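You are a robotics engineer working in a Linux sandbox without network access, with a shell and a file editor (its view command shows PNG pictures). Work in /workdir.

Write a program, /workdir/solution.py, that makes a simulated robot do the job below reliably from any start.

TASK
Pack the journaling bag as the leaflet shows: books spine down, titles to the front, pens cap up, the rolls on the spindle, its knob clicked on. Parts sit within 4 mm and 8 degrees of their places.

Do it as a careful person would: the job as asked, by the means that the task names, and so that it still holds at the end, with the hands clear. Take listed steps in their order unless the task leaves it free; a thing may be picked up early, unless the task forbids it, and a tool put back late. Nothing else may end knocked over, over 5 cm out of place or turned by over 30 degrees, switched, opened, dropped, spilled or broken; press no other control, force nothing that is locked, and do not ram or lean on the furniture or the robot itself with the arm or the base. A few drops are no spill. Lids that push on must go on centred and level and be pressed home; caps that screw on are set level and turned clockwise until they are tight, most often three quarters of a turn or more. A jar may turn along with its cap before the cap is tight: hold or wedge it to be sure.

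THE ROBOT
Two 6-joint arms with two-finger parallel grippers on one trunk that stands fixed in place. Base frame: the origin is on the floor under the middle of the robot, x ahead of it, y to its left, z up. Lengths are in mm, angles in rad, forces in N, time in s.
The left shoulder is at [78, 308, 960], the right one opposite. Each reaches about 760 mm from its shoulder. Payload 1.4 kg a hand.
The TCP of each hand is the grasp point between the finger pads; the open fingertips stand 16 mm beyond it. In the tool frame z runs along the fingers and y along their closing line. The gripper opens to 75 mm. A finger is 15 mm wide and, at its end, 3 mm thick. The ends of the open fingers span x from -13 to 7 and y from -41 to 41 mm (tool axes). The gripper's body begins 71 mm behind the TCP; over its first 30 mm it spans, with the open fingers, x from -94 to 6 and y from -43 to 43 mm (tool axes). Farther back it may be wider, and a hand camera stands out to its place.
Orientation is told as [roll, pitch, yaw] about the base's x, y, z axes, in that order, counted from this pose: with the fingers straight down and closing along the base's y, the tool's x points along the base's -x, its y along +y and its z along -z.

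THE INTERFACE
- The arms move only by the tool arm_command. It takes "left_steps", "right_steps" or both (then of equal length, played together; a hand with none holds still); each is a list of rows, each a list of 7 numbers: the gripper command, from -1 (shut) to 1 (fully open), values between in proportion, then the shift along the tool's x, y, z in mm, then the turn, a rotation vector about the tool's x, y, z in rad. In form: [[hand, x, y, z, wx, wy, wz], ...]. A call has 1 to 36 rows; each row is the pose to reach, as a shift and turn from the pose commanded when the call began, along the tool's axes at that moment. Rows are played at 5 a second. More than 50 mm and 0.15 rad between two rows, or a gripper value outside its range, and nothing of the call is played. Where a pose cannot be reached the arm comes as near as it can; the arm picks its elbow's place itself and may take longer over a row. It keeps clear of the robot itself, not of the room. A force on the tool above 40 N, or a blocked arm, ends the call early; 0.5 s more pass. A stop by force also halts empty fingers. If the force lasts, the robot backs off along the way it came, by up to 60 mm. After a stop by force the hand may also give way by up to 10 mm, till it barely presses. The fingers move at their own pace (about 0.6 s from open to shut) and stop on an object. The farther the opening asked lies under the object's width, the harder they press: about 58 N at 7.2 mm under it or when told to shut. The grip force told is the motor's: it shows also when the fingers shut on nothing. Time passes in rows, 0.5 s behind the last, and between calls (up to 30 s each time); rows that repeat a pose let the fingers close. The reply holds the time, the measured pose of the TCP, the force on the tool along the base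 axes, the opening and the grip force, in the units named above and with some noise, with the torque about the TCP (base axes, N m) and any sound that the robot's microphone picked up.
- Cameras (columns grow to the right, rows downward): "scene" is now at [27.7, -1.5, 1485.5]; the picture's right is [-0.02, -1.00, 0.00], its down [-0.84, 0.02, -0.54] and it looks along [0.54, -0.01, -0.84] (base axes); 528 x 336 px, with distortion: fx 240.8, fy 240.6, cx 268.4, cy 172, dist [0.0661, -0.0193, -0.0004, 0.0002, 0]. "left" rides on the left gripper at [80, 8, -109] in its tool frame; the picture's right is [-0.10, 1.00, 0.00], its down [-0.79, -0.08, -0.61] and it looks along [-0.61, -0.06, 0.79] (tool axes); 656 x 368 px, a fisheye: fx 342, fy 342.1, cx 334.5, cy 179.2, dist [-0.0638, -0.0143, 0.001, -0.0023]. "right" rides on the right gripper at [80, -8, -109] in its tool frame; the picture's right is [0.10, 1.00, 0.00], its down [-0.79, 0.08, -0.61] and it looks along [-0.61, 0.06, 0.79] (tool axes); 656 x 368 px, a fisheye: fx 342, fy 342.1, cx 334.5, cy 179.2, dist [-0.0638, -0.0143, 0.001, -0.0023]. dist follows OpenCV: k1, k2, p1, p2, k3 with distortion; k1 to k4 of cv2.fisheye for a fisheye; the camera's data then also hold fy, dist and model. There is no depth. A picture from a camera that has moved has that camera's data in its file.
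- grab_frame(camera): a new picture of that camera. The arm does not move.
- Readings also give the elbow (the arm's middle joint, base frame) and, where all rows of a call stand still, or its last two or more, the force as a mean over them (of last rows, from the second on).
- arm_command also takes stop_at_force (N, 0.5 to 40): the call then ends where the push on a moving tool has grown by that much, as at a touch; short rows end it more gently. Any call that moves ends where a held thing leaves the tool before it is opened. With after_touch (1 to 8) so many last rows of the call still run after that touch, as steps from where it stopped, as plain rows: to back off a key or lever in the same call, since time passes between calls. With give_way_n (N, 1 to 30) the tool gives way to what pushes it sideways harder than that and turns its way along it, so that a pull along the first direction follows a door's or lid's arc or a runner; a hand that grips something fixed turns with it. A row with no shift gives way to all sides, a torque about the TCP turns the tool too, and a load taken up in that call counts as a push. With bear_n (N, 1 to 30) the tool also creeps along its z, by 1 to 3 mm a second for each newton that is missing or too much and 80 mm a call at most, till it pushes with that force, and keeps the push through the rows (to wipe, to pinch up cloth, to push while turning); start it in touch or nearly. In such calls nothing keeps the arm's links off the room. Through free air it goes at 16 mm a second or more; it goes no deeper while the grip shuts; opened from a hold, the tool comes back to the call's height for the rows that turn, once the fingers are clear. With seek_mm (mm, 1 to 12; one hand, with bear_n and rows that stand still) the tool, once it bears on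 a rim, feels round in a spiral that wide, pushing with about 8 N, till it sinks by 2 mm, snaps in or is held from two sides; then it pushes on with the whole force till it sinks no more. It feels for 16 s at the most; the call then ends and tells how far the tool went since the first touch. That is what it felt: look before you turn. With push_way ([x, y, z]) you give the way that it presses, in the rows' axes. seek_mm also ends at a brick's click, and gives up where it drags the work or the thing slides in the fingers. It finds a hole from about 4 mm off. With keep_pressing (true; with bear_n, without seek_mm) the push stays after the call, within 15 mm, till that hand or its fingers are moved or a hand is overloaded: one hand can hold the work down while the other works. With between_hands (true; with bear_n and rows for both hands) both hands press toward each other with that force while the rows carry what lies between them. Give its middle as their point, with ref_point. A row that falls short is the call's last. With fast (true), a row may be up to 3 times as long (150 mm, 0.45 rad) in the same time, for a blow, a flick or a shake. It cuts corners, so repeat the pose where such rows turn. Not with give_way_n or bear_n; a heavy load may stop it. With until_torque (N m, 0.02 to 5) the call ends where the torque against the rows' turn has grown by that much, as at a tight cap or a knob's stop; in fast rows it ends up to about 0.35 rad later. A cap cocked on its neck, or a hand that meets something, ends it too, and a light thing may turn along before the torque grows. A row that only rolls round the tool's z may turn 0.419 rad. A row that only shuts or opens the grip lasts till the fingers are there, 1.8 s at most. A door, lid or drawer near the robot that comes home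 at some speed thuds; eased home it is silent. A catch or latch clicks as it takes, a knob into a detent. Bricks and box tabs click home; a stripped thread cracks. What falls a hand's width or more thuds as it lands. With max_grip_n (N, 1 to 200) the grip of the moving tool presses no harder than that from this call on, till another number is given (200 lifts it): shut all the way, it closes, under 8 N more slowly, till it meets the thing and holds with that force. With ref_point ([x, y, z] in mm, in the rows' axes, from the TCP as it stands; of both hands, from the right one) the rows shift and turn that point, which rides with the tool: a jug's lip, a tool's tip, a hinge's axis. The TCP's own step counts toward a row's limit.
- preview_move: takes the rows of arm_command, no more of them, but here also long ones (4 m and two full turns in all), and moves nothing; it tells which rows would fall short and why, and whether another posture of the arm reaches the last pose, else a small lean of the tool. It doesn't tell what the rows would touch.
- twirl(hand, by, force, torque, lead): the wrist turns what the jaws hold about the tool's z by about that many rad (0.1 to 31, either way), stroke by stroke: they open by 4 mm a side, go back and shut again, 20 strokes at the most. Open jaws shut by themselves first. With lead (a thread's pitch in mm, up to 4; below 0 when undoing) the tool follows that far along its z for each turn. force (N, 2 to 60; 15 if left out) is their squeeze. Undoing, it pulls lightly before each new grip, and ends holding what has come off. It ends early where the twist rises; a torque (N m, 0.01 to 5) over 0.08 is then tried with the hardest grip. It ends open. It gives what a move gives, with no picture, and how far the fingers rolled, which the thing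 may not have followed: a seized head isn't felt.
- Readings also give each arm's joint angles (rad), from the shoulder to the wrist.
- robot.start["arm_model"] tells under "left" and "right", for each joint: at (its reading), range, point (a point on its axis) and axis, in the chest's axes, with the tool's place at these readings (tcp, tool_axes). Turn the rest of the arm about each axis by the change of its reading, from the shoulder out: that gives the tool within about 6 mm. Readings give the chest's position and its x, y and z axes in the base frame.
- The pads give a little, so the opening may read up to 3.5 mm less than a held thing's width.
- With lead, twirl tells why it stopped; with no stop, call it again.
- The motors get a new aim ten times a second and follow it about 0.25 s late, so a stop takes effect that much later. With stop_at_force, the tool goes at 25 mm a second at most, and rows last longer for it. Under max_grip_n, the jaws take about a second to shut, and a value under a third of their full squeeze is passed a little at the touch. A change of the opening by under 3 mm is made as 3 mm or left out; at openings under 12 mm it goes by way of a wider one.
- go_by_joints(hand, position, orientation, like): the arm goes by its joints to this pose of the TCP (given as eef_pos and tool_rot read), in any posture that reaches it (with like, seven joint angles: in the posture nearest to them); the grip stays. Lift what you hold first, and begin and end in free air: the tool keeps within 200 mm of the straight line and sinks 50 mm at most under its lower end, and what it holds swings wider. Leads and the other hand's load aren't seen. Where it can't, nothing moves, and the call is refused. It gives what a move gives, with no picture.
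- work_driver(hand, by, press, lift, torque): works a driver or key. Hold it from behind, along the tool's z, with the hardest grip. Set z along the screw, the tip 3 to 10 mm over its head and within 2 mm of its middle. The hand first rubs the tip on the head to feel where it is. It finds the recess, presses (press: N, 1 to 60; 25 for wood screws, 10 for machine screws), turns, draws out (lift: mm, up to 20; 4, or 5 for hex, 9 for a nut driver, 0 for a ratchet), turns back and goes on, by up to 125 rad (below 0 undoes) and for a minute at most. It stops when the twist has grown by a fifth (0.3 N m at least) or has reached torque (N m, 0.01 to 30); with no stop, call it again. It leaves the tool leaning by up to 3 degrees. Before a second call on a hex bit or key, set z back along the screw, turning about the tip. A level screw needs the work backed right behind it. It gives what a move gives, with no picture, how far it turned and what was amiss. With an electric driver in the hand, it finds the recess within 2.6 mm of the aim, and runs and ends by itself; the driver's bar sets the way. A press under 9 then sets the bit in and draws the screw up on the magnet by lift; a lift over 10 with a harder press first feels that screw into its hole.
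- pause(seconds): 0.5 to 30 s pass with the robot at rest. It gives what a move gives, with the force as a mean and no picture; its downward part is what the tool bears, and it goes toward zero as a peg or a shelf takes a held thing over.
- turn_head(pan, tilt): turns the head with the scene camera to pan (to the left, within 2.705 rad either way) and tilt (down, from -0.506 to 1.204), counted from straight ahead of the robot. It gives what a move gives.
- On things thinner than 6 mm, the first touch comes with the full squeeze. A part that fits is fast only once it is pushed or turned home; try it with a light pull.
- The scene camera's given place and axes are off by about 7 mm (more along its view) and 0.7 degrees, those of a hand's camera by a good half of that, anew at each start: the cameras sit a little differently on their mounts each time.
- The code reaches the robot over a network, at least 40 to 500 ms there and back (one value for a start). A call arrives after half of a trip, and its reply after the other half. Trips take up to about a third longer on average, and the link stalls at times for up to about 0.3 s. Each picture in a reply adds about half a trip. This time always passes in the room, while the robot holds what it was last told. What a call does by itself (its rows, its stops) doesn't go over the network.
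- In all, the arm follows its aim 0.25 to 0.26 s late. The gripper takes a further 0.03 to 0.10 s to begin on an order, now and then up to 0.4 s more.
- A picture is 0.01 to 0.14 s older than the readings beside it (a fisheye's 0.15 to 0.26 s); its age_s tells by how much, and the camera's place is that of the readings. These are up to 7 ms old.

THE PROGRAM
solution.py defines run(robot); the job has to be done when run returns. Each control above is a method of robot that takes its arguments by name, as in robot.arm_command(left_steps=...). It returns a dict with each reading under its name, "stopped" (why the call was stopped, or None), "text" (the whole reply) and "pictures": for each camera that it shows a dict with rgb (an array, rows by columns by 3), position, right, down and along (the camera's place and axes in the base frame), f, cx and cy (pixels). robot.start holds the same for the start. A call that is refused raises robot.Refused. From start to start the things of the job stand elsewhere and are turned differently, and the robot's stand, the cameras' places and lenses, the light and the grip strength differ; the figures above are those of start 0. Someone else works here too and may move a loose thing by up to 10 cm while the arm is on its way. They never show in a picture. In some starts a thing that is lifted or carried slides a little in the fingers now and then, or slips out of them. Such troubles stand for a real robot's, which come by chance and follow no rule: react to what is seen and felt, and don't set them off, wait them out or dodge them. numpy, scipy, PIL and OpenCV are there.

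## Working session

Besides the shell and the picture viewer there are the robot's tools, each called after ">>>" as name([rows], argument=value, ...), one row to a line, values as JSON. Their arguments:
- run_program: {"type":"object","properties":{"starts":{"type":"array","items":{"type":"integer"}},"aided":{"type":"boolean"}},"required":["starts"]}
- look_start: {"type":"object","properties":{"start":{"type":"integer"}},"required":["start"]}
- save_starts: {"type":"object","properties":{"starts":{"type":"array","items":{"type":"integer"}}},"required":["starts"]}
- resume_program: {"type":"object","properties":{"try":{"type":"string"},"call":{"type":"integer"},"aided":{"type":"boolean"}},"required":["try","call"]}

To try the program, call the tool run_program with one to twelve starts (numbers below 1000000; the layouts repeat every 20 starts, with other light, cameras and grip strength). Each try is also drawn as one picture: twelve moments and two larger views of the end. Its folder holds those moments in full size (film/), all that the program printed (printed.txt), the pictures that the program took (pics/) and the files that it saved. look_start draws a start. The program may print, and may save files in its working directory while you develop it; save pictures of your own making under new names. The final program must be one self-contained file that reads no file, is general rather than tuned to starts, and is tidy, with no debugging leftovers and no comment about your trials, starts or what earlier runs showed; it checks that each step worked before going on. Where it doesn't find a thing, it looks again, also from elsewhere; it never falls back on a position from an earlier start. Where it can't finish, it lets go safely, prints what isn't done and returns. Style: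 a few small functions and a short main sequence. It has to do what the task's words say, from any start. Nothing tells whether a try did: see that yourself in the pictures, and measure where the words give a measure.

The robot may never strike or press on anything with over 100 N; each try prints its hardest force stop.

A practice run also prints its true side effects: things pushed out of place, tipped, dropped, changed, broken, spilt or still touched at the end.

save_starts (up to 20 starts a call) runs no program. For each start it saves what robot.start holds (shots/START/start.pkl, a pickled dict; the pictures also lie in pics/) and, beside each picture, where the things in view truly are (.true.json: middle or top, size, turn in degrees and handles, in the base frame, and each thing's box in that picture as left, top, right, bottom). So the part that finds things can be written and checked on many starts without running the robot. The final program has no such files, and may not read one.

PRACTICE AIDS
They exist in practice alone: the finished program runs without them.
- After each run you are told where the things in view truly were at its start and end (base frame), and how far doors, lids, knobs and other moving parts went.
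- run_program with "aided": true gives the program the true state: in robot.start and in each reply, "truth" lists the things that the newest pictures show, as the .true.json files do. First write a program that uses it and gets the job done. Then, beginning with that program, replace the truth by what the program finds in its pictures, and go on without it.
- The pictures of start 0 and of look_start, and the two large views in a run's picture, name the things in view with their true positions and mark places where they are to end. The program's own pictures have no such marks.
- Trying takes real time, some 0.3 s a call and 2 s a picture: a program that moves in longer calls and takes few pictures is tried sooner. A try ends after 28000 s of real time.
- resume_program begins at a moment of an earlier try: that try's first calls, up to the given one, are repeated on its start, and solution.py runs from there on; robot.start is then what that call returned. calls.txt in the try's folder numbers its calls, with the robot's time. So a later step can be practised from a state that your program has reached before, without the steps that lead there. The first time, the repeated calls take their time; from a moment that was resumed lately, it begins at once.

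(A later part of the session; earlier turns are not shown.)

```bash
cd /workdir; cat src/p8_room.py
```

```text
# ---------------------------------------------------------------- finding and following the things

CARRIERS = ('bag', 'rack', 'block')
WORK_AREA = (180, 780, -650, 650)
SURE = 0.3          # an outline counts as found when this share of it shows


def leading(guesses, count, apart):
    """The best few of some scored poses, each some way apart from the better ones."""
    poses = []
    for _, pose in sorted(guesses, key=lambda guess: -guess[0]):
        if len(poses) < count and all(np.linalg.norm(pose[:2, 3] - other[:2, 3]) >= apart for other in poses):
            poses.append(pose)
    return poses


class Room:
    """The robot and what it knows of the things before it."""

    def __init__(self, robot):
        self.robot, self.belief, self.clutter = robot, Belief(), Clutter()
        self.arms = [Arm(robot, self.belief, name) for name in ('left', 'right')]
        self.head = Node(self.belief, np.eye(4), np.zeros(6))
        shapes = {'bag': bag_shape(), 'rack': rack_shape(), 'block': block_shape(), 'leaflet': leaflet_shape()} | part_shapes()
        self.things = {name: Thing(self.belief, name, shape) for name, shape in shapes.items()}
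        self.carriers = [self.things[name] for name in CARRIERS]
        for name, home in homes().items():
            self.stand(self.things[name], self.things[home.carrier], home.pose)

    def stand(self, part, carrier, local):
        """Take a part to stand on the table, or on the bottom of its hole, where it can lean but little."""
        if carrier is None:
            part.put(local, sigmas(4, 0.3, 0.002, 0 if part.shape.round else 0.08))
        else:
            tips = np.minimum(0.025, 0.3 / part.shape.high[1::-1])
            part.put(local, [0.7, 0.7, 0.3, *tips, 0 if part.shape.round else 0.01], carrier)

    def known(self, without=None):
        return [thing for thing in self.things.values() if thing is not without and thing.found
                and (thing.carrier not in self.carriers or thing.carrier.found)]

    def hands(self):
        return [(arm.shape, arm.pose) for arm in self.arms]

    def scene(self, without=None):
        return [(thing.shape, thing.pose) for thing in self.known(without)]

    def blocks(self, without=None):
        return [block for thing in self.known(without) if thing.carrier not in self.arms for block in blocks_of(thing)]

    def obstacles(self, without=None):
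        """All there is to keep clear of; a thing that is lost gets a wide berth."""
        known, berth = self.known(), (100, 100, 0)
        lost = [Block(thing.pose, thing.shape.low - berth, thing.shape.high + berth) for thing in self.things.values() if thing not in known]
        return [TABLE, self.clutter, *TRUNK, *self.blocks(without), *lost]

    # Moving about

    def go(self, arm, goal):
        """Bring a tool to a pose, or as near above it as there is room, with the other arm out of the way."""
        for other in self.arms:
            if other is not arm:
                self.park(other)
        arm.parked = False
        arm.follow(route(arm, goal, self.obstacles()))

    def park(self, arm):
        if not arm.parked:
            arm.follow(route(arm, shift(190, -510 * arm.side, 1050) @ spin(2, -arm.side) @ DOWN, self.obstacles()))
            arm.parked = True

    # Following what has been found

    def fit(self, view, camera, thing, extra=np.zeros(6)):
        view.pose, view.hands = camera.pose, self.hands()
        spread = self.belief.spread_of(thing.slope_from(camera)) + covariance(extra)
        return fit_outline(view, thing.shape, thing.pose, spread, self.scene(thing), strict=thing in self.carriers)

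    def doubt(self, thing):
        """How far a thing may have been nudged, or have slid in the fingers."""
        if thing.carrier in self.arms:
            along = np.r_[thing.local[:3, 2] * (6, 0, 6), 0, 0, 0]
            return adjoint(inverse(shift(z=-PAD) @ thing.local)) @ np.c_[np.diag([1.5, 0.2, 1.5, 0.003, 0.1, 0.003]), along]
        if thing.carrier is None:
            return sigmas(5, 0, 0, 0 if thing.shape.round else 10 / thing.shape.radius ** 1.1)
        return sigmas(1, 4, 0.03, 0)

    def track(self, view, camera, thing):
        """Bring a thing's pose up to date from a view, and note there whether it is shown or missed."""
        fit, held = self.fit(view, camera, thing), thing.carrier in self.arms
        if fit.length < 60:
            return
        if held or fit.quality < SURE + 0.17:
            other = self.fit(view, camera, thing, self.doubt(thing))
            needed = max(SURE + 0.05, (1.15 if held else 1.25) * fit.quality, fit.quality + 0.08)
            if other.quality > needed and other.length > min(2 * thing.shape.radius + 60, 300):
                thing.loosen(self.doubt(thing))
                fit = other
        if fit.quality > SURE and np.abs(fit.step * (1, 1, 1, 100, 100, 100)).max() > 3:
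            self.belief.fuse(thing.slope_from(camera), fit.info, fit.pull, final=False)
            fit = self.fit(view, camera, thing)
        if fit.quality > SURE:
            self.belief.fuse(thing.slope_from(camera), fit.info, fit.pull)
            view.shown.append(thing)
        elif fit.length > 3 * thing.shape.radius:
            view.missed.append(thing)

    def look(self, arm, *parts):
        """Take a picture with a hand's camera and follow in it the carriers, some parts and the loose things."""
        view = View(arm.photo(), arm.camera.pose, self.hands())
        known = self.known()
        for thing in dict.fromkeys([*self.carriers, *parts, *[thing for thing in known if thing.carrier is None]]):
            if thing in known:
                self.track(view, arm.camera, thing)
        return view

    def look_at(self, target, used=(), *parts, close=False):
        """Look at a point with the nearer of the hands that can, or with the empty one."""
        for arm in sorted(self.arms, key=lambda arm: np.linalg.norm(arm_base(arm.side)[:3, 3] - target) + 150 * arm.parked + 500 * bool(arm.held)):
            pose = vantage(arm, target, close, self.obstacles(), used)
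            if pose is not None:
                self.go(arm, pose)
                return self.chart(self.look(arm, *parts))
        raise Mishap('there is no way to look there')

    def chart(self, view):
        view.screen(self.scene())
        self.clutter.carve(view)
        self.clutter.update(self.blocks())
        return view

    # Finding things

    def find_large(self, things):
        """Find those of some large things that are missing, as the head sees them with what they hold."""
        for pan, tilt in ((0, 1.0), (-0.5, 0.9), (0.5, 0.9), (0, 1.15)):
            missing = [thing for thing in things if not thing.found]
            if not missing:
                return
            for arm in self.arms:
                self.park(arm)
            self.robot.turn_head(pan=pan, tilt=tilt)
            picture = self.robot.grab_frame(camera='scene')['pictures']['scene']
            self.head.put(given_pose(picture), [5, 5, 7, 0.01, 0.01, 0.01])
            view = View(picture, self.head.pose, self.hands())
            for thing in missing:
                self.find_with_load(view, thing)
            self.chart(view)

    def find_with_load(self, view, carrier):
        parts = [part for part in self.things.values() if part.found and part.carrier is carrier]
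        shape = Shape(*carrier.shape.solids, *[solid.moved(part.local) for part in parts for solid in part.shape.solids])
        view.screen(self.scene())
        headings, needed = (np.arange(-138, -41, 12), 0.5) if carrier.name == 'leaflet' else (np.arange(0, 360, 12), SURE)
        guesses = search(view, shape, WORK_AREA, spin(2, np.radians(headings)), 220, FAR)
        spread = covariance(sigmas(12, 7, 0.012, 0.1))
        fit, pose = max([(fit_outline(view, shape, pose, spread, self.scene()), pose) for pose in leading(guesses, 12, 0)],
                        key=lambda entry: entry[0].quality)
        if fit.quality > needed:
            pose = pose @ pose_of(fit.step)
            carrier.put(on_table(*pose[:2, 3], heading(pose)), sigmas(15, 0.3, 0.002, 0.05))
            self.track(view, self.head, carrier)

    def calibrate(self, arm):
        """Learn the errors of an arm and its camera from views of its fingers and of the carriers."""
        views = []
        for name in ('bag', 'bag', 'rack' if arm.side < 0 else 'block', 'bag'):
            pose = vantage(arm, self.things[name].pose[:3, 3] + (0, 0, 50), False, self.obstacles(), views)
            if pose is None:
                continue
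            self.go(arm, pose)
            if not views:
                slope = -adjoint(arm.camera.local) @ arm.camera.slope_from(arm)
                fit = fit_outline(View(arm.photo(), arm.camera.pose, []), arm.shape, arm.pose, self.belief.spread_of(slope), [])
                if fit.quality > SURE:
                    self.belief.fuse(slope, fit.info, fit.pull)
            views.append(self.chart(self.look(arm)))
        return views

    def sweep(self, spots, views, most):
        """Look over some spots of the table, each time where they have been seen least well. Adds to the views."""
        spots = spots[clearance(np.pad(spots, ((0, 0), (0, 1)))[:, None], self.blocks()) > 14]
        nearness = np.exp(-np.square(spots[:, None] - spots).sum(-1) / 70 ** 2)
        need = 1 - sum((view.sharpness(spots) for view in views), np.zeros(len(spots)))
        for _ in range(most if len(spots) else 0):
            urge = nearness @ np.maximum(need, 0) / nearness.sum(1).max()
            if urge.max() < 0.12:
                break
            views.append(self.look_at(spots[urge.argmax()], views[-3:]))
            need -= views[-1].sharpness(spots) + 0.5 * nearness[urge.argmax()]

    def surroundings(self, centres, reach, level=0.0):
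        spots = grid(np.arange(*WORK_AREA[:2], 25.0), np.arange(*WORK_AREA[2:], 25.0), [TABLE_Z + level + 16])
        offsets = (spots[:, None, :2] - np.array(centres)[:, :2]) / reach
        return spots[(np.linalg.norm(offsets, axis=-1) < 1).any(1)]

    def survey(self):
        """Find the carriers, get to know both arms, and find the parts that stand loose on the table."""
        self.find_large([self.things['leaflet'], *self.carriers])
        if not all(carrier.found for carrier in self.carriers):
            raise Mishap('the bag, the rack or the block is not to be seen')
        spots, views = self.surroundings([carrier.pose[:3, 3] for carrier in self.carriers], (190, 290)), []
        for arm in self.arms:
            own = self.calibrate(arm)[1:]
            self.sweep(spots[(spots[:, 1] - self.carriers[0].pose[1, 3]) * arm.side < 0], own, 7)
            views += own
        self.find_parts([self.things[name] for name in places() if name not in homes()], views)

    def judge(self, part, views, pose):
        """Appraise a part near a pose. The knob is as brown as the table, so the run of its edges counts as well."""
        if part.name != 'knob':
            return appraise(views, part.shape, pose, self.scene())
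        traced, pose = retrace(views, lit_knob_shape(), pose)
        return (traced + appraise(views, lit_knob_shape(), pose, self.scene())[0]) / 2, pose

    def is_free(self, part, pose):
        """Whether a part could stand at a pose: on something, and not within anything."""
        below, middle = np.pad(apply(pose, [(0, 0, -8), part.shape.centre]), ((0, 0), (0, 1)))[:, None]
        return clearance(below, [TABLE, *self.blocks()]) < 0 and clearance(middle, self.blocks()) > 2

    def find_parts(self, parts, views, level=0.0):
        """Find parts that stand at a level above the table in some views; where these leave doubt, by a closer look."""
        guesses = {part: [] for part in parts}
        for view, part in itertools.product(views, parts):
            stances = shift(z=level) @ spin(2, np.arange(0, 2 * np.pi / places()[part.name].turns - 0.01, np.pi / 4))
            shape, cell, pattern = (lit_knob_shape(), 70, Trace) if part.name == 'knob' else (part.shape, 100, Patch)
            guesses[part] += search(view, shape, WORK_AREA, stances, cell, 520, pattern)
        for part in sorted(parts, key=lambda part: -part.shape.radius):
            free = leading([guess for guess in guesses[part] if self.is_free(part, guess[1])], 12, 20)
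            ranked = sorted([self.judge(part, views, pose) for pose in free], key=lambda entry: -entry[0])
            for score, pose in ranked[:3]:
                closer = []
                while 0.24 < score < 0.45 and len(closer) < 2:
                    closer.append(self.look_at(apply(pose, [part.shape.centre])[0], closer, close=True))
                    seen, pose = self.judge(part, closer[-1:], pose)
                    score = (score + seen) / 2
                if score > 0.35:
                    self.stand(part, None, shift(z=level) @ on_table(*pose[:2, 3], heading(pose)))
                    self.clutter.update(self.blocks())
                    break

    def lose(self, thing):
        """Give up a thing's place; a part that has left the hand is first looked for where it stood."""
        if thing.carrier in self.arms:
            thing.carrier, thing.local = thing.rest
        thing.found = False

    def stands_at(self, part, carrier, local):
        """Tells whether a closer look shows a part at a place in a carrier, or on the table."""
        before, views = (part.carrier, part.local), []
        for _ in range(3):
            self.stand(part, carrier, local)
            views.append(self.look_at(apply(part.pose, [part.shape.centre * (1, 1, 1.6)])[0], views, part, close=True))
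            if part in views[-1].shown and carrier not in views[-1].missed:
                return True
        (part.carrier, part.local), part.found = before, False
        if sum(carrier in view.missed for view in views) > sum(carrier in view.shown for view in views):
            raise Missed(carrier)
        return False

    def find_again(self, part):
        """Find the carriers that are missing, and a part: first where it was last, then ever farther round."""
        missing = [carrier for carrier in self.carriers if not carrier.found]
        self.find_large(missing)
        for carrier in missing:
            if not carrier.found or carrier not in self.look_at(carrier.pose[:3, 3] + (0, 0, 50)).shown:
                raise Mishap(f'the {carrier.name} is not to be seen', carrier)
        if part.found or part.ever_found and self.stands_at(part, part.carrier, part.local):
            return
        place, last, views = places()[part.name], [part.pose[:3, 3]], []
        searches = [(last, 130, 0, 4), ([carrier.pose[:3, 3] for carrier in self.carriers], (230, 330), 0, 16)]
        if part.carrier is None and last[0][2] > TABLE_Z + RACK_Z / 2:
            searches.insert(0, (last, 110, RACK_Z, 3))
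        for centres, reach, level, most in searches:
            self.sweep(self.surroundings(centres, reach, level), views, most)
            self.find_parts([part], views, level)
            if part.found or part.rest and self.stands_at(part, self.things[place.carrier], place.pose):
                return
        raise Mishap(f'the {part.name} is not to be seen')
```

```bash
cd /workdir; cat src/p9_job.py
```

```text
# ---------------------------------------------------------------- planning a part's way

@dataclass
class Plan:
    """Which arm takes a part, with the tool's pose in the part's axes and the width gripped, and where to."""
    cost: float
    arm: Arm
    grip: np.ndarray
    width: float
    place: Place


def turned(pose, turns):
    return pose @ spin(2, np.arange(turns) * 2 * np.pi / turns)


def depth_of(part):
    """How deep a part stands in its hole."""
    if part.carrier is None:
        return 0
    return max({'bag': DECK_Z, 'rack': RACK_Z, 'block': BLOCK_Z}[part.carrier.name] - part.local[2, 3], 0)


def rate_picks(room, arm, part, pose, depth):
    return rate_holds(arm, grips_for(part.shape), turned(pose, places()[part.name].turns), room.obstacles(part), depth, 12)


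def rate_puts(room, arm, part, place, grips):
    gaps = [gap for gap in (0, 5, 10, 16, 22) if gap <= place.depth / 2]
    poses = turned(room.things[place.carrier].pose @ place.pose, place.turns)
    return rate_holds(arm, grips, poses, room.obstacles(part), place.depth, 5, gaps)


def stations(room, part):
    """Where a part can be set down on its way: where it came from, or on a free place on top of the rack."""
    if part.name in homes():
        return [homes()[part.name]]
    spots = [shift(x, y, RACK_Z) for x in (-60, 0, 60) for y in (-38.5, 0, 37.5)]
    balls = lambda spot: np.c_[apply(room.things['rack'].pose @ spot, [(0, 0, 30)]), 28]
    turns = places()[part.name].turns
    return [Place('rack', spot @ spin(2, np.pi / 2), 0, turns) for spot in spots if clearance(balls(spot), room.blocks(part)) > 0]


def plan_move(room, part, place):
    """The next move of a part: straight to its place, or to a station if that makes the way much easier."""
    grips = grips_for(part.shape)
    picks = {arm: rate_picks(room, arm, part, part.pose, depth_of(part)) for arm in room.arms}
    puts = {arm: rate_puts(room, arm, part, place, grips)[0] for arm in room.arms}

    def plan_for(arm, target, costs):
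        costs = costs + grips.costs + picks[arm][0]
        best = costs.argmin()
        return Plan(costs[best], arm, inverse(part.pose) @ picks[arm][1][best] @ grips.poses[best], grips.widths[best], target)

    plans = [plan_for(arm, place, puts[arm]) for arm in room.arms]
    for station in stations(room, part) if min(plan.cost for plan in plans) > 7 and part.name not in homes() else ():
        pose = room.things[station.carrier].pose @ station.pose
        onward = min([(grips.costs + rate_picks(room, arm, part, pose, 0)[0] + puts[arm]).min()
                      for arm in room.arms if puts[arm].min() < 30], default=np.inf)
        plans += [plan_for(arm, station, rate_puts(room, arm, part, station, grips)[0] + onward + 3)
                  for arm in room.arms if picks[arm][0].min() < 30]
    return min(plans, key=lambda plan: plan.cost)


# ---------------------------------------------------------------- taking a part

def confirm(room, arm, *things):
    """Look with a hand at what it holds and at some things, which have to be where they are thought to be."""
    missed = room.look(arm, *things, *filter(None, [arm.held])).missed
    for thing in things:
        if thing in missed:
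            raise Missed(thing)


def slide(arm, pose, height, pace, touching=False):
    """Move the tool straight up or down to a height above a pose."""
    start = arm.true_pose(arm.meant)[2, 3] - pose[2, 3]
    heights = np.linspace(start, height, int(abs(height - start) / 8) + 2)
    arm.follow(column(arm, pose, heights[1:]), pace, touching)


def widest(room, arm, part, pose, openings, spare):
    """The first of some openings that leaves the fingers room to spare at and above a pose, or else the last."""
    joints, obstacles = column(arm, pose, (0, 15, 30, 45)), room.obstacles(part)[1:]
    roomy = [clearance(arm_balls(arm, joints, opening), obstacles).min() > spare for opening in openings[:-1]]
    return min(openings[np.argmax(roomy + [True])], WIDE_OPEN)


def pinched(arm, part):
    """A part's pose in the tool's axes once the fingers have centred it and set it square to themselves."""
    local = inverse(arm.pose) @ part.pose
    across = unit(local[1, :3] * (1, 1, 0))
    across = local[:3, :3] @ (across if part.shape.round else across.round())
    local = shift(z=PAD) @ pose_of(np.r_[0, 0, 0, np.cross(across, (0, 1, 0))]) @ shift(z=-PAD) @ local
    return shift(y=-local[1, 3]) @ local


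def reach(room, part, plan, just_found):
    """Bring the open fingers down round a part."""
    arm = plan.arm
    arm.asked = widest(room, arm, part, part.pose @ plan.grip, plan.width + np.array([30, 22, 16]), 6)
    room.go(arm, part.pose @ plan.grip)
    if part not in room.look(arm, part).shown and not just_found:
        raise Missed(part)
    for retreat in (12, 12, 0):
        slide(arm, part.pose @ plan.grip, 0, 14)
        room.look(arm, part)
        miss = apply(inverse(part.pose @ plan.grip) @ arm.pose, [(0, 0, PAD)])[0] - (0, 0, PAD)
        if (np.abs(miss) < (3, 4, 4)).all() or not retreat:
            break
        slide(arm, part.pose @ plan.grip, retreat, 14)


def take(room, part, plan):
    """Grip a part and lift it clear of its hole."""
    arm, depth, local = plan.arm, depth_of(part), pinched(plan.arm, part)
    arm.set_grip(0, max_grip_n=20 if part.name in (*ROLLS, 'eraser') else 200)
    if not max(1, plan.width - 6) < arm.opening < plan.width + 4:
        raise Mishap(f'the grip on the {part.name} has failed', part)
    if part.name == 'eraser':       # it gives in the grip
        part.shape = part.shape.moved(np.diag(np.r_[((arm.opening + 0.4) / plan.width) ** np.abs(local[1, :3]).round(), 1]))
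    part.rest = part.carrier, part.local
    part.put(local, adjoint(inverse(local)) * (0.8, 0.2, 0.8, 0.003, 0.012, 0.003), arm)
    arm.held, arm.gripped = part, arm.opening
    slide(arm, arm.true_pose(arm.meant), depth + 15, 10)
    confirm(room, arm)


# ---------------------------------------------------------------- setting a part into its place

LEAN, SET_BACK = 0.14, 3.0      # how far a part leans about each axis to enter its hole, and how far back its foot lands
BEAR, PULL, SWAY = 3.0, 2.0, 0.5    # the forces on its foot then: down, toward the hole and to and fro
STEER = 0


def choose_lean(insertion):
    """How a part is to lean, and where its foot is to land, so that one edge of the foot leads into the hole.
    The knob has the hole itself, and leans the other way."""
    part, arm, options = insertion.part, insertion.arm, []
    foot = np.ptp(part.shape.skin[part.shape.skin[:, 2] < 1, :2], axis=0)
    most = np.full(2, -0.14) if part.name == 'knob' else LEAN * np.minimum(1, 20 / foot)
    shares = (0,) if part.name in ROLLS else (1, 0.7, 0.45, 0)
    for angle, share in itertools.product(np.arange(1, 9, 1 if part.shape.round else 2) * np.pi / 4, shares):
        way = np.array([np.cos(angle), np.sin(angle)])
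        lean, landing = np.sqrt(2) * share * most * way, -SET_BACK * share ** 0.6 * way
        joints = insertion.joints_for(lean, [(*landing, 8, 1), (*-landing, 0, 1.1)])
        cost = np.exp((2 - insertion.room_at(joints).min()) / 2) + np.exp(-arm.leeway(joints).min() / 0.05) - 2 * share
        options.append((cost + RANDOM.uniform(0, 0.2), lean, landing))
    return min(options, key=lambda option: option[0])[1:]


class Insertion:
    """A held part on its way into a place."""
    UPRIGHT = np.zeros(2)

    def __init__(self, room, arm, place):
        self.room, self.arm, self.part, self.carrier = room, arm, arm.held, room.things[place.carrier]
        held = Grips(inverse(self.part.local)[None], np.array([arm.opening]), np.zeros(1))
        (self.cost,), (pose,), (self.gap,) = rate_puts(room, arm, self.part, place, held)
        self.seat, self.depth = inverse(self.carrier.pose) @ pose, place.depth

    @property
    def mouth(self):
        return self.carrier.pose @ self.seat @ shift(z=self.depth)

    @property
    def tool(self):
        """The tool's pose with the part's foot in the hole's mouth."""
        return self.mouth @ inverse(self.part.local)

    @property
    def offset(self):
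        return (inverse(self.mouth) @ self.part.pose)[:3, 3]

    def joints_for(self, lean, stages):
        """Joint angles for some stages: the place of the foot over the mouth, and the share of the lean."""
        stages = np.array(stages, float)
        poses = self.mouth @ pose_of(np.c_[stages[:, :3], np.outer(stages[:, 3], (-lean[1], lean[0], 0))])
        return reach_for(self.arm, poses @ inverse(self.part.local), self.part.local[:3, 3], LEANS)[0]

    def room_at(self, joints):
        """The room left round the hand and the part, but for its foot."""
        balls = arm_balls(self.arm, joints, self.arm.opening, self.part)
        return clearance(balls[:, balls[-1, :, 2] > self.mouth[2, 3] + 12], [self.room.clutter, *self.room.blocks()])

    def push(self, lean, stages, pace, driven=False):
        """Go through some stages in touch; each ends with the force that the foot is to push with."""
        joints, forces = self.joints_for(lean, stages), np.array(stages, float)[:, 4:] @ self.mouth[:3, :3].T
        leads = self.arm.give(joints, self.part.local[:3, 3], forces)
        self.arm.follow(joints + leads, pace, touching=True, drive=leads[-1] * driven)

    def hover(self, lean, landing):
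        """Line the part up on the side where it has most room, and bring it down to just above its landing."""
        heights = np.linspace(max(self.offset[2], 14), 14, 4)
        ways = [[(*aside, height, 0) for height in heights] for aside in grid(*[(0, -6, 6)] * 2)]
        way = min(ways, key=lambda way: np.exp(-self.room_at(self.joints_for(lean, way)) / 4).mean() + 0.006 * np.hypot(*way[0][:2]))
        for _ in range(3):
            if np.linalg.norm(self.offset[:2] - way[0][:2]) > max(2.5, self.room_at(self.joints_for(lean, way)).min() - 4):
                self.arm.follow(self.joints_for(lean, way[:1]), 7)
        self.arm.follow(self.joints_for(lean, way + [(*landing, 9, 1)]), 7)
        confirm(self.room, self.arm, self.carrier)
        return self.offset[2] < 18

    def enter(self):
        """Set the part's foot on the hole, draw it across until it drops in, and right the part. Tells whether it went in."""
        lean, landing = choose_lean(self)
        if not self.hover(lean, landing):
            return False
        self.push(lean, [(*landing, height, 1, 0, 0, -force) for height, force in ((3, 0), (-2, 0), (-2, BEAR))], 3)
        if not lean.any():
            confirm(self.room, self.arm, self.carrier)
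        way = unit(-landing - (self.offset[:2] * 3 if STEER or not lean.any() else 0))
        if lean.any() or self.offset[2] > -3:
            pulls = [PULL * way + sway * way[::-1] * (-1, 1) for sway in (0, SWAY, -SWAY, 0)]
            self.push(lean, [(0, 0, -2, 1, *pull, -BEAR) for pull in pulls], 5, driven=True)
        self.push(lean, [(0, 0, -4, 0, *0.4 * PULL * way * lean.any(), -BEAR), (0, 0, -9, 0, 0, 0, -4)], 5)
        return self.offset[2] < -min(5, self.depth / 4)

    def sink(self):
        """Push the part down as far as the hand can go with it. Tells whether it is deep enough to drop home."""
        for extra in (0 if self.gap else 5, 12, 20):
            slide(self.arm, self.tool, self.gap - self.depth - extra, 6, touching=True)
            if self.offset[2] < self.gap - self.depth + 4:
                return True
        return self.offset[2] < -max(self.depth / 2, self.depth - self.gap - 9)

    def click(self):
        """Press the part on ever harder. Tells whether it was heard to snap on, or else holds against a light pull."""
        with contextlib.suppress(Mishap):
            for extra in range(25, 130, 12):
                if not self.arm.snapped and self.arm.force[2] < 30:
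                    slide(self.arm, self.tool, -self.depth - extra, 5, touching=True)
        slide(self.arm, self.tool, -self.depth - 4, 10, touching=True)
        if self.arm.snapped:
            return True
        seated = self.offset[2]
        slide(self.arm, self.tool, seated + 12, 4, touching=True)
        fast = self.offset[2] < seated + 4
        slide(self.arm, self.tool, seated - 2, 4, touching=True)
        return fast

    def carry_out(self):
        self.room.go(self.arm, self.tool)
        confirm(self.room, self.arm, self.carrier)
        for _ in range(6):
            entered = not self.depth or self.enter() or self.arm.snapped
            if entered and (self.click() if self.part.name == 'knob' and self.depth else self.sink()):
                return
            slide(self.arm, self.tool, max(12, self.offset[2] + 15), 7, touching=True)
            self.part.loosen(0.3 * self.room.doubt(self.part))
        raise Mishap(f'the {self.part.name} does not go in', self.carrier)


def release(room, arm):
    """Open the fingers as wide as there is room for, and lift them clear."""
    arm.set_grip(widest(room, arm, arm.held, arm.pose, arm.opening + np.array([20, 14, 10, 7]), 2))
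    arm.unload()
    slide(arm, arm.true_pose(arm.meant), 50, 12)


def put(room, insertion):
    """Set a held part into a place, let go of it and see how it stands; a knob that holds needs no look."""
    insertion.carry_out()
    arm, part, carrier = insertion.arm, insertion.part, insertion.carrier
    if insertion.depth:
        room.stand(part, carrier, insertion.seat)
    else:
        room.stand(part, None, carrier.pose @ insertion.seat)
    release(room, arm)
    if not (part.name == 'knob' and insertion.depth):
        confirm(room, arm, carrier, part)


def is_packed(part):
    place = places()[part.name]
    if not part.found or part.carrier is None or part.carrier.name != place.carrier:
        return False
    error = inverse(place.pose) @ part.local
    return np.linalg.norm(apply(error, [part.shape.centre])[0] - part.shape.centre) < 3.5 and error[2, 2] > np.cos(np.radians(7))


# ---------------------------------------------------------------- the job

TRIES = 10
HOPELESS = 30       # a move that costs more than this would hit something
STACK = [*ROLLS, 'knob']


def recover(room, mishap):
    """Get the hands clear after a mishap, and give up the place of the thing that is in doubt."""
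    print(f'Trying again: {mishap}.')
    for arm in room.arms:
        if arm.has_dropped:
            room.lose(arm.held)
            arm.unload()
    if mishap.thing:
        room.lose(mishap.thing)
    for arm in room.arms:
        if not arm.parked:
            if not arm.held and not arm.asked:
                arm.set_grip(arm.opening + 12)
            with contextlib.suppress(Mishap):
                slide(arm, arm.pose, 80, 12, touching=True)


def to_station(room, part):
    return min([Insertion(room, part.carrier, station) for station in stations(room, part)], key=lambda insertion: insertion.cost)


def pack(room, part):
    """Bring a part to its place in the bag, by way of a station if need be. Tells whether it is there."""
    plan, failures = None, 0
    for _ in range(TRIES):
        try:
            just_found = not part.found
            room.find_again(part)
            if is_packed(part):
                return True
            if part.carrier not in room.arms:
                plan, failures = plan_move(room, part, places()[part.name]), 0
                if plan.cost > HOPELESS:
                    return False
                reach(room, part, plan, just_found)
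                take(room, part, plan)
            insertion = Insertion(room, plan.arm, plan.place)
            put(room, insertion if failures < 2 and insertion.cost < HOPELESS else to_station(room, part))
        except Mishap as mishap:
            failures += not isinstance(mishap, Missed)
            recover(room, mishap)
    return is_packed(part)


def put_back(room, arm):
    """Get rid of a part that can't be packed: into a station, or else set down where it was picked up."""
    part = arm.held
    with contextlib.suppress(Mishap):
        room.find_again(part)
        put(room, to_station(room, part))
    if arm.held:
        carrier, local = part.rest
        tool = (local if carrier is None else carrier.pose @ local) @ inverse(part.local)
        with contextlib.suppress(Mishap):
            room.go(arm, tool)
            slide(arm, tool, 0, 7, touching=True)
        room.lose(part)
        with contextlib.suppress(Mishap):
            release(room, arm)


def pack_all(room, names):
    """Pack some parts in their order. Those that can't be packed for now are returned."""
    left = []
    for name in names:
        if name in STACK and set(left) & set(STACK) or not pack(room, room.things[name]):
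            left.append(name)
        for arm in room.arms:
            if arm.held:
                put_back(room, arm)
    return left


def run(robot):
    room, left = Room(robot), list(places())
    try:
        room.survey()
        left = pack_all(room, pack_all(room, left))
        for arm in room.arms:
            room.park(arm)
    except Mishap as mishap:
        print(f'Giving up: {mishap}.')
    print('Not packed: ' + ', '.join(left) if left else 'The bag is packed.')
```

```bash
cd /workdir; cat dev/hook.py; cat dev/build.sh dev/e7.py dev/e8.py dev/sub.py dev/n.sh; ls dev; ls
```

```text
# ================================================================ development hook
import pickle, time, traceback, sys, os
np.set_printoptions(suppress=True, linewidth=170, precision=1)
LOG = []; REAL = {}; SHOTS = []; LASTFIT = []; STATE = {}
NOTES = open('notes.txt', 'w') if 'run_path' in __name__ else sys.stdout
def say(*a): print(f'[{len(LOG)}]', *a, flush=True, file=NOTES)
class Spy:
    def __init__(s, robot): s.r, s.start, s.Refused = robot, robot.start, robot.Refused
    def __getattr__(s, name):
        if name.startswith('__'): raise AttributeError(name)
        def call(**kw):
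            t0 = time.time(); r = getattr(s.r, name)(**kw); REAL[name] = REAL.get(name, 0) + time.time() - t0
            slim = dict(r)
            if 'pictures' in r: slim['pictures'] = {k: {**p, 'rgb': None} for k, p in r['pictures'].items()}
            LOG.append((name, kw, slim)); s.last = r
            for line in r.get('text', '').split('\n'):
                if any(w in line.lower() for w in ('sound', 'click', 'thud', 'heard', 'microphone', 'left the', 'slip', 'leant')): say('TEXT', line[:200])
            if r.get('stopped'): say('STOPPED', r['stopped'])
            return r
        return call
    def __reduce__(s): return (int, (0,))
def wrap(owner, name, after=None, before=None):
    old = getattr(owner, name) if not isinstance(owner, dict) else owner[name]
    def new(*a, **k):
        if before: before(*a, **k)
        r = old(*a, **k)
        if after: after(r, *a, **k)
        return r
    setattr(owner, name, new) if not isinstance(owner, dict) else owner.__setitem__(name, new)
wrap(Room, 'fit', lambda fit, *a: LASTFIT.append(fit))
def after_track(ok, room, view, camera, thing):
    if not SHOTS or SHOTS[-1]['call'] != len(LOG): SHOTS.append(dict(call=len(LOG), fits={}))
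    s = SHOTS[-1]; fit = LASTFIT[0] if len(LASTFIT) == 1 or LASTFIT[-1].quality < LASTFIT[0].quality else LASTFIT[-1]
    s['fits'][thing.name] = (fit.quality, fit.length, max([f.step for f in LASTFIT if f.quality > 0.9 * fit.quality] or [fit.step], key=np.linalg.norm), LASTFIT[0].quality); LASTFIT.clear()
    s['camera'] = camera.pose; s['poses'] = {t.name: t.pose for t in room.known()}; s['arms'] = [(a.side, a.opening, a.pose) for a in room.arms]
wrap(Room, 'track', after_track)
def fits(named=()): return ' '.join(f"{n[:6]}:{f'{q0:.2f}>' if q > q0 * 1.07 else ''}{q:.2f}/{l:.0f}/{np.linalg.norm(st[:3]):.1f}" for n, (q, l, st, q0) in SHOTS[-1]['fits'].items() if l > 60 or n in named)
wrap(Room, 'look', lambda r, room, arm, *p: say('  look', arm.name[0], fits([t.name for t in p])))
wrap(globals(), 'appraise', lambda r, views, shape, pose, scene: r[0] > 0.25 and say('  appraise', len(views), f'{shape.radius:.0f} {r[0]:.2f}', r[1][:2, 3]))
wrap(globals(), 'retrace', lambda r, views, shape, pose: r[0] > 0.25 and say('  retrace', len(views), f'{r[0]:.2f}', r[1][:2, 3]))
wrap(Room, 'find_parts', lambda r, room, parts, views, *a: [say('found' if t.found else 'MISSING', t.name, t.pose[:2, 3], np.degrees(heading(t.pose)).round()) for t in parts])
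wrap(globals(), 'plan_move', lambda p, room, part, place: say('PLAN', part.name, p.arm.name, f'{p.cost:.1f} w{p.width:.0f}', p.grip[:3, 3], p.grip[:3, 2], p.place.carrier, p.place.pose[:2, 3]))
wrap(globals(), 'take', lambda r, room, part, plan, *a: say('taken', f'{plan.arm.opening:.1f}', step_of(inverse(plan.grip) @ inverse(part.local)) * (1, 1, 1, 57, 57, 57)))
def offs(i): s = step_of(inverse(i.mouth) @ i.part.pose); return f'xyz {s[:3]} deg {np.degrees(s[3:])} F {i.arm.force}'
wrap(Insertion, '__init__', lambda r, i, *a: say('insertion', f'cost {i.cost:.1f} gap {i.gap}'))
ENTRIES = []
def state(i): return np.r_[step_of(inverse(i.mouth) @ i.part.pose), i.arm.force]
wrap(Insertion, 'hover', lambda r, i, lean, landing: (say('   hover', landing, np.degrees(lean), offs(i)), ENTRIES[-1].update(lean=lean, landing=landing, steps=[state(i)], joints=i.arm.joints, local=i.part.local, mouth=i.mouth, side=i.arm.side)))
wrap(Insertion, 'push', lambda r, i, lean, stages, *a, **k: (say('   push', np.array(stages[-1], float), offs(i)), ENTRIES[-1]['steps'].append(state(i))))
wrap(Insertion, 'enter', lambda r, i: (say('ENTER', i.part.name, r, ENTRIES[-1]['P']), ENTRIES[-1].update(ok=r)), lambda i: ENTRIES.append(dict(name=i.part.name, carrier=i.carrier.name, call=len(LOG), P=tuple(round(float(x), 2) for x in (LEAN, SET_BACK, BEAR, PULL, SWAY, STEER)))))
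wrap(Insertion, 'sink', lambda r, i: say('SINK', i.part.name, r, offs(i)))
wrap(Insertion, 'click', lambda r, i: say('CLICK', r, offs(i)))
wrap(globals(), 'slide', lambda r, arm, pose, height, pace, touching=False: touching and say('   slide', height, f'{(arm.pose - pose)[:3, 3]}', arm.force))
wrap(globals(), 'recover', None, lambda room, m: say('MISHAP', m))
def after_pack(ok, room, part):
    e = step_of(inverse(places()[part.name].pose) @ part.local); say('PACKED' if ok else 'FAILED', part.name, e[:3], np.degrees(e[3:5])); dump()
wrap(globals(), 'pack', after_pack, lambda room, part: (say('=====', part.name), checkpoint(room)))
def register():
    import types
    m = types.ModuleType('<run_path>'); m.__dict__.update(globals()); sys.modules['<run_path>'] = m
def checkpoint(room):
    if 'run_path' in __name__:
        register(); keep = room.clutter.points, {n: (t.shape, t.free_shape) for n, t in room.things.items()}; room.clutter.points = None
        for t in room.things.values(): t.shape = t.free_shape = None
        pickle.dump(room, open(f'ck_{len(LOG)}.pkl', 'wb')); room.clutter.points = keep[0]
        for n, t in room.things.items(): t.shape, t.free_shape = keep[1][n]
def restore(robot, folder, call):
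    register(); room = pickle.load(open(f'/workdir/runs/{folder}/ck_{call}.pkl', 'rb'))
    room.robot = robot; LOG.extend([None] * call); room.clutter.points = Clutter().points
    shapes = {'leaflet': leaflet_shape(), 'bag': bag_shape(), 'rack': rack_shape(), 'block': block_shape()} | part_shapes()
    for n, t in room.things.items(): t.shape = t.free_shape = shapes[n]
    for a in room.arms: a.robot = robot
    return room
def dump():
    if 'run_path' in __name__: pickle.dump(dict(start={k: v for k, v in STATE['start'].items() if k != 'pictures'}, log=LOG, shots=SHOTS, entries=ENTRIES), open('log.pkl', 'wb'))
_run = run
def run(robot):
    spy = Spy(robot); t0 = time.time(); STATE['start'] = robot.start
    try: globals().get('experiment', _run)(spy)
    except BaseException: print("CRASH"); traceback.print_exc(file=NOTES)
    print(f'end real {time.time() - t0:.0f}s cpu {time.process_time():.0f}s rss {__import__("resource").getrusage(0).ru_maxrss // 1000}', {k: round(v) for k, v in REAL.items()})
    dump()
#!/bin/bash
# build.sh [experiment.py] : dev build of solution.py
cd /workdir; cat src/p[0-9]*.py dev/hook.py ${1:+dev/$1} > solution.py; python -c "compile(open('solution.py').read(),'s','exec')"

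TRIES = 6
def experiment(robot):
    if time.time() - os.path.getmtime('/workdir/solution.py') > 1200: print('LATE'); return
    room = Room(robot); room.survey(); failed = 0
    def stop(room, m):
        if 'not to be seen' in str(m) and not m.thing: raise TimeoutError
    wrap(globals(), 'recover', None, stop)
    for name in places():
        try: ok = pack(room, room.things[name])
        except TimeoutError: ok = False; say('GIVEN UP', name)
        if not ok:
            print('FAILED', name); failed += 1
            if any(a.held for a in room.arms) or failed > 1 or len(LOG) > 600: return
    for arm in room.arms: room.park(arm)

TRIES = 6
DICE = np.random.default_rng()
def draw(pen):
    g = globals(); c = lambda *v: v[DICE.integers(len(v))]
    g['LEAN'], g['SET_BACK'], g['BEAR'] = c(0.1, 0.14, 0.185), c(3, 4.5, 6) if pen else c(3, 4.5), c(1.5, 3, 5)
    g['PULL'], g['SWAY'], g['STEER'] = BEAR * c(0.3, 0.6, 0.9), BEAR * c(0, 0.15, 0.35), c(0, 1)
_enter = Insertion.enter
def enter(i):
    pen = i.part.name in PENS
    extra = {'ruler': 1}.get(i.part.name, 4 * pen) if i.carrier.name == 'bag' and not hasattr(i.part, 'drilled') else 0
    i.part.drilled = True
    for _ in range(extra):
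        draw(pen); _enter(i); slide(i.arm, i.tool, max(20, i.offset[2] + 15), 7, touching=True)
    draw(pen); return _enter(i)
Insertion.enter = enter
def experiment(robot):
    if time.time() - os.path.getmtime('/workdir/solution.py') > 1200: print('LATE'); return
    t0 = time.time()
    room = Room(robot); room.survey(); failed = 0
    def stop(room, m):
        if 'not to be seen' in str(m) and not m.thing: raise TimeoutError
    wrap(globals(), 'recover', None, stop)
    for name in places():
        try: ok = pack(room, room.things[name])
        except TimeoutError: ok = False; say('GIVEN UP', name)
        if time.time() - t0 > 70 * 60: print('TIME at', name); return
        if not ok:
            print('FAILED', name); failed += 1
            if any(a.held for a in room.arms) or failed > 1 or name in STACK: return
    for arm in room.arms: room.park(arm)
def sub(f,a,b):
    import glob
    p,=glob.glob(f'/workdir/src/{f}*'); s=open(p).read(); assert s.count(a)==1,(f,a,s.count(a)); open(p,'w').write(s.replace(a,b))
#!/bin/bash
# n.sh run start from to : notes between two calls
awk -v a=$3 -v b=$4 '{n=substr($1,2)+0} n>=a && n<=b' /workdir/runs/$(printf %03d $1)_start$2/notes.txt | sed 's/  */ /g; s/\[ /[/g; s/ \]/]/g' | cut -c1-${5:-150}
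all.py
ba_bag.py
bag.pkl
base0.py
build.sh
c1.py
c2.py
c3.py
ck.py
e1.py
e2.py
e3.py
e4.py
e5.py
e6.py
e7.py
e8.py
fake.py
feas.py
feas2.py
fit_all.py
fit_finger.py
hook.py
jl.py
jm.py
k1.py
kd.py
l1.py
lib.py
lm.py
m.py
mont.py
n.sh
pf.py
poses.txt
q.py
q1.py
q2.py
replay0.py
replay10.py
s1.py
s10.py
s11.py
s12.py
s13.py
s14.py
s15.py
s16.py
s17.py
s18.py
s19.py
s2.py
s20.py
s21.py
s22.py
s23.py
s24.py
s25.py
s26.py
s3.py
s30.py
s31.py
s32.py
s33.py
s34.py
s35.py
s36.py
s37.py
s38.py
s39.py
s4.py
s40.py
s41.py
s42.py
s43.py
s44.py
s45.py
s46.py
s47.py
s48.py
s49.py
s5.py
s50.py
s51.py
s6.py
s60.py
s61.py
s62.py
s63.py
s64.py
s7.py
s8.py
s9.py
shapefit.py
show.py
sub.py
sv.py
t.py
t10.py
t11.py
t12.py
t13.py
t14.py
t15.py
t2.py
t3.py
t4.py
t5.py
t6.py
t7.py
t8.py
t9.py
tr.py
txt.py
ws.py
x.py
dev
pics
runs
shots
solution.py
src
start0
v
```

```bash
cd /workdir; grep -n "PLAN\|FAILED\|MISHAP" runs/020_start67/notes.txt | sed 's/  */ /g' | cut -c1-160 | tail -40; echo; grep -n "=====" runs/020_start62/notes.txt | head -12
```

```text
47:[51] PLAN ticket album right 1.5 w10 [ 4. -0. 72.9] [-0.5 0. -0.9] bag [-45. -0.8]
49:[53] MISHAP the ticket album is not where it was
52:[56] PLAN ticket album right 2.9 w10 [28.4 -0. 77.9] [-0.5 0. -0.9] bag [-45. -0.8]
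70:[74] PLAN pocket diary right 4.2 w12 [33. -0. 89.3] [-0.6 0. -0.8] bag [-45. 16.7]
88:[93] PLAN sketchbook left 5.9 w14 [-35.8 0. 101.7] [ 0.7 0. -0.7] bag [-45. 36.]
105:[116] MISHAP the bag is not where it was
110:[122] PLAN travel journal left 5.8 w16 [ -7.4 0. 109.1] [ 0.9 -0. -0.4] bag [-45. 57.3]
130:[150] PLAN teal roll left 10.2 w41 [ 0. -0. 18.7] [-0. 0. -1.] rack [ 60. -38.5]
142:[170] PLAN teal roll right 3.9 w41 [-0.8 -3. 18.1] [ 0.1 0.4 -0.9] bag [85. 32.]
160:[189] PLAN cream roll right 2.1 w41 [-2.4 -4.2 17. ] [ 0.3 0.5 -0.8] bag [85. 32.]
179:[208] PLAN black roll left 9.0 w41 [ 0. -0. 18.7] [-0. 0. -1.] rack [ 60. -38.5]
189:[222] PLAN black roll right 3.8 w41 [ 0.8 3. 18.1] [-0.1 -0.4 -0.9] bag [85. 32.]
207:[241] PLAN knob right 2.7 w17 [-4.5 -4.5 21.7] [ 0.6 0.6 -0.6] bag [85. 32.]
209:[243] MISHAP the knob is not where it was
212:[248] PLAN knob right 2.7 w17 [-4.5 -4.5 21.7] [ 0.6 0.6 -0.6] bag [85. 32.]
217:[261] MISHAP the grip on the knob has failed
220:[267] PLAN knob right 2.6 w17 [-4.5 -4.5 21.7] [ 0.6 0.6 -0.6] bag [85. 32.]
302:[348] MISHAP the knob does not go in
336:[383] PLAN eraser right 1.4 w22 [-0. -2.1 53.7] [ 0. 0.3 -1. ] bag [-99.8 -53.8]
355:[404] PLAN correction roller right 401.7 w12 [ 4. -0. 69.9] [-0.5 0. -0.9] bag [-40. -53.8]
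356:[404] FAILED correction roller [ 712.1 -202.8 716.4] [ 0. -0.1]
358:[404] PLAN peg stamp right 4.8 w18 [ 1. 0. 54.5] [-0.1 0. -1. ] bag [ 22. -53.8]
377:[425] PLAN ink pad right 1.9 w35 [-0. -0. 53.] [-0. 0. -1.] bag [ 85.8 -53.8]
403:[452] PLAN paste stick right 1.2 w20 [-0.8 -3. 78.4] [ 0.1 0.4 -0.9] bag [101.8 -20.9]
422:[473] PLAN ruler right 1.2 w4 [ 0. -0. 108.] [ 0. -0. -1.] bag [ 52. -27.9]
447:[497] PLAN red pen right 1.2 w13 [ 0. -2.1 107.7] [ 0. 0.3 -1. ] bag [-110. -27.9]

46:[53] ===== ticket album
64:[72] ===== pocket diary
82:[90] ===== sketchbook
100:[108] ===== travel journal
118:[128] ===== teal roll
140:[149] ===== cream roll
215:[214] ===== black roll
233:[232] ===== knob
254:[252] ===== eraser
272:[271] ===== correction roller
290:[289] ===== peg stamp
315:[313] ===== ink pad
```

```bash
cd /workdir; cat dev/s63.py; cat dev/jl.py; cat dev/t15.py; cat dev/fake.py
```

```text
from show import *
np.set_printoptions(precision=3)
def pose(r,a):
    p=shift(*r[a+'_eef_pos']); p[:3,:3]=Rotation.from_euler('xyz',r[a+'_tool_rot']).as_matrix(); return p@DOWN
keys=set()
for f in sorted(glob.glob('/workdir/runs/0[12]*/log.pkl')):
    try: D=pickle.load(open(f,'rb'))
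    except Exception: continue
    if not isinstance(D,dict) or 'log' not in D: continue
    for i,e in enumerate(D['log'],1):
        if not isinstance(e,tuple): continue
        n,kw,r=e[:3]; keys|=set(r)
        L=[l for l in r.get('text','').split('\n') if 'reach' in l or 'itself' in l or 'short' in l]
        if L and n=='arm_command':
            a='left' if 'left_steps' in kw else 'right'; side=1 if a=='right' else -1
            print(f.split('/')[-2],i,backward(side,pose(r,a)),pose(r,a)[:3,3].round(),L[0][:260])
print(keys)
D=load(20,65); print(D['log'][300][2]['text'])
# jl.py run start from to: commanded (rebuilt) against read joints
from show import *
D=load(sys.argv[1],sys.argv[2]); cmd={}
np.set_printoptions(precision=3)
def pose(r,a):
    p=shift(*r[a+'_eef_pos']); p[:3,:3]=Rotation.from_euler('xyz',r[a+'_tool_rot']).as_matrix(); return p@DOWN
for a in ('left','right'): cmd[a]=pose(D['start'],a)
for i,(n,kw,r) in enumerate(D['log'],1):
    if n!='arm_command': continue
    a='left' if 'left_steps' in kw else 'right'; side=1 if a=='right' else -1; rows=np.array(kw[a+'_steps'])
    cmd[a]=pose(r,a) if r['stopped'] else cmd[a]@pose_of(rows[-1,1:])
    if int(sys.argv[3])<=i<=int(sys.argv[4]):
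        q=backward(side,pose(r,a)); c=backward(side,cmd[a])
        print(i,a[0],len(rows),'q',q,'lag',((c-q)*1000).round().astype(int),'p',pose(r,a)[:3,3].round(),'d',(cmd[a]-pose(r,a))[:3,3].round(),'F',np.round(r[a+'_force'],1),[l for l in r['text'].split('\n') if any(w in l for w in ('short','reach','limit','itself'))][:1])
# offline: the whole job on a kinematic robot with perfect sight
from t14 import *
import types
room,f=setup(DIRS[int(sys.argv[1])]); t0=time.time()
def look(arm,*parts): return types.SimpleNamespace(shown=list(room.things.values()),missed=[])
room.look=look; Insertion.click=lambda s: True
_take=lib.take
def take(room,part,plan): f.width=plan.width-2; _take(room,part,plan)
lib.take=take
for name in places():
    print(name,pack(room,room.things[name]),f.calls,f.rows,f'{time.time()-t0:.0f}',flush=True)
# a purely kinematic robot with perfect sight, for checking the logic
from lib import *
NAMES={'journaling bag':'bag','book rack':'rack','pen block':'block'}
class Fake:
    Refused=Exception
    def __init__(s,n):
        s.start=pickle.load(open(f'/workdir/shots/{n}/start.pkl','rb')); s.state=dict(s.start); s.cmd={}; s.calls=0; s.rows=0
        for a in ('left','right'):
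            p=shift(*s.start[a+'_eef_pos']); p[:3,:3]=Rotation.from_euler('xyz',s.start[a+'_tool_rot']).as_matrix(); s.cmd[a]=p@DOWN
        s.state.update(stopped=None,text='heard: click'); s.width=0
    def arm_command(s,left_steps=None,right_steps=None,**k):
        a,rows=('left',left_steps) if left_steps else ('right',right_steps); rows=np.array(rows); s.calls+=1; s.rows+=len(rows)
        P=s.cmd[a]@pose_of(rows[:,1:]); Q=np.concatenate([s.cmd[a][None],P]); d=step_of(inverse(Q[:-1])@Q[1:])
        assert len(rows)<=36 and np.linalg.norm(d[:,:3],axis=1).max()<50 and np.linalg.norm(d[:,3:],axis=1).max()<.15, d
        side=1 if a=='right' else -1; q=s.__dict__.setdefault('q',{}).get(a,backward(side,s.cmd[a]))
        for c in backward(side,P): q=np.clip(q,c-FRICTION,c+FRICTION)
        s.q[a]=q; M=forward(side,q)
        s.cmd[a]=P[-1]; s.state[a+'_eef_pos']=M[:3,3]; s.state[a+'_tool_rot']=Rotation.from_matrix((M@DOWN)[:3,:3]).as_euler('xyz')
        s.state[a+'_gripper_width']=max((rows[-1,0]+1)*37.5,s.width if rows[-1,0]==-1 else 0)
        return dict(s.state)
    def turn_head(s,**k): pass
    def go_by_joints(s,**k): pass
```

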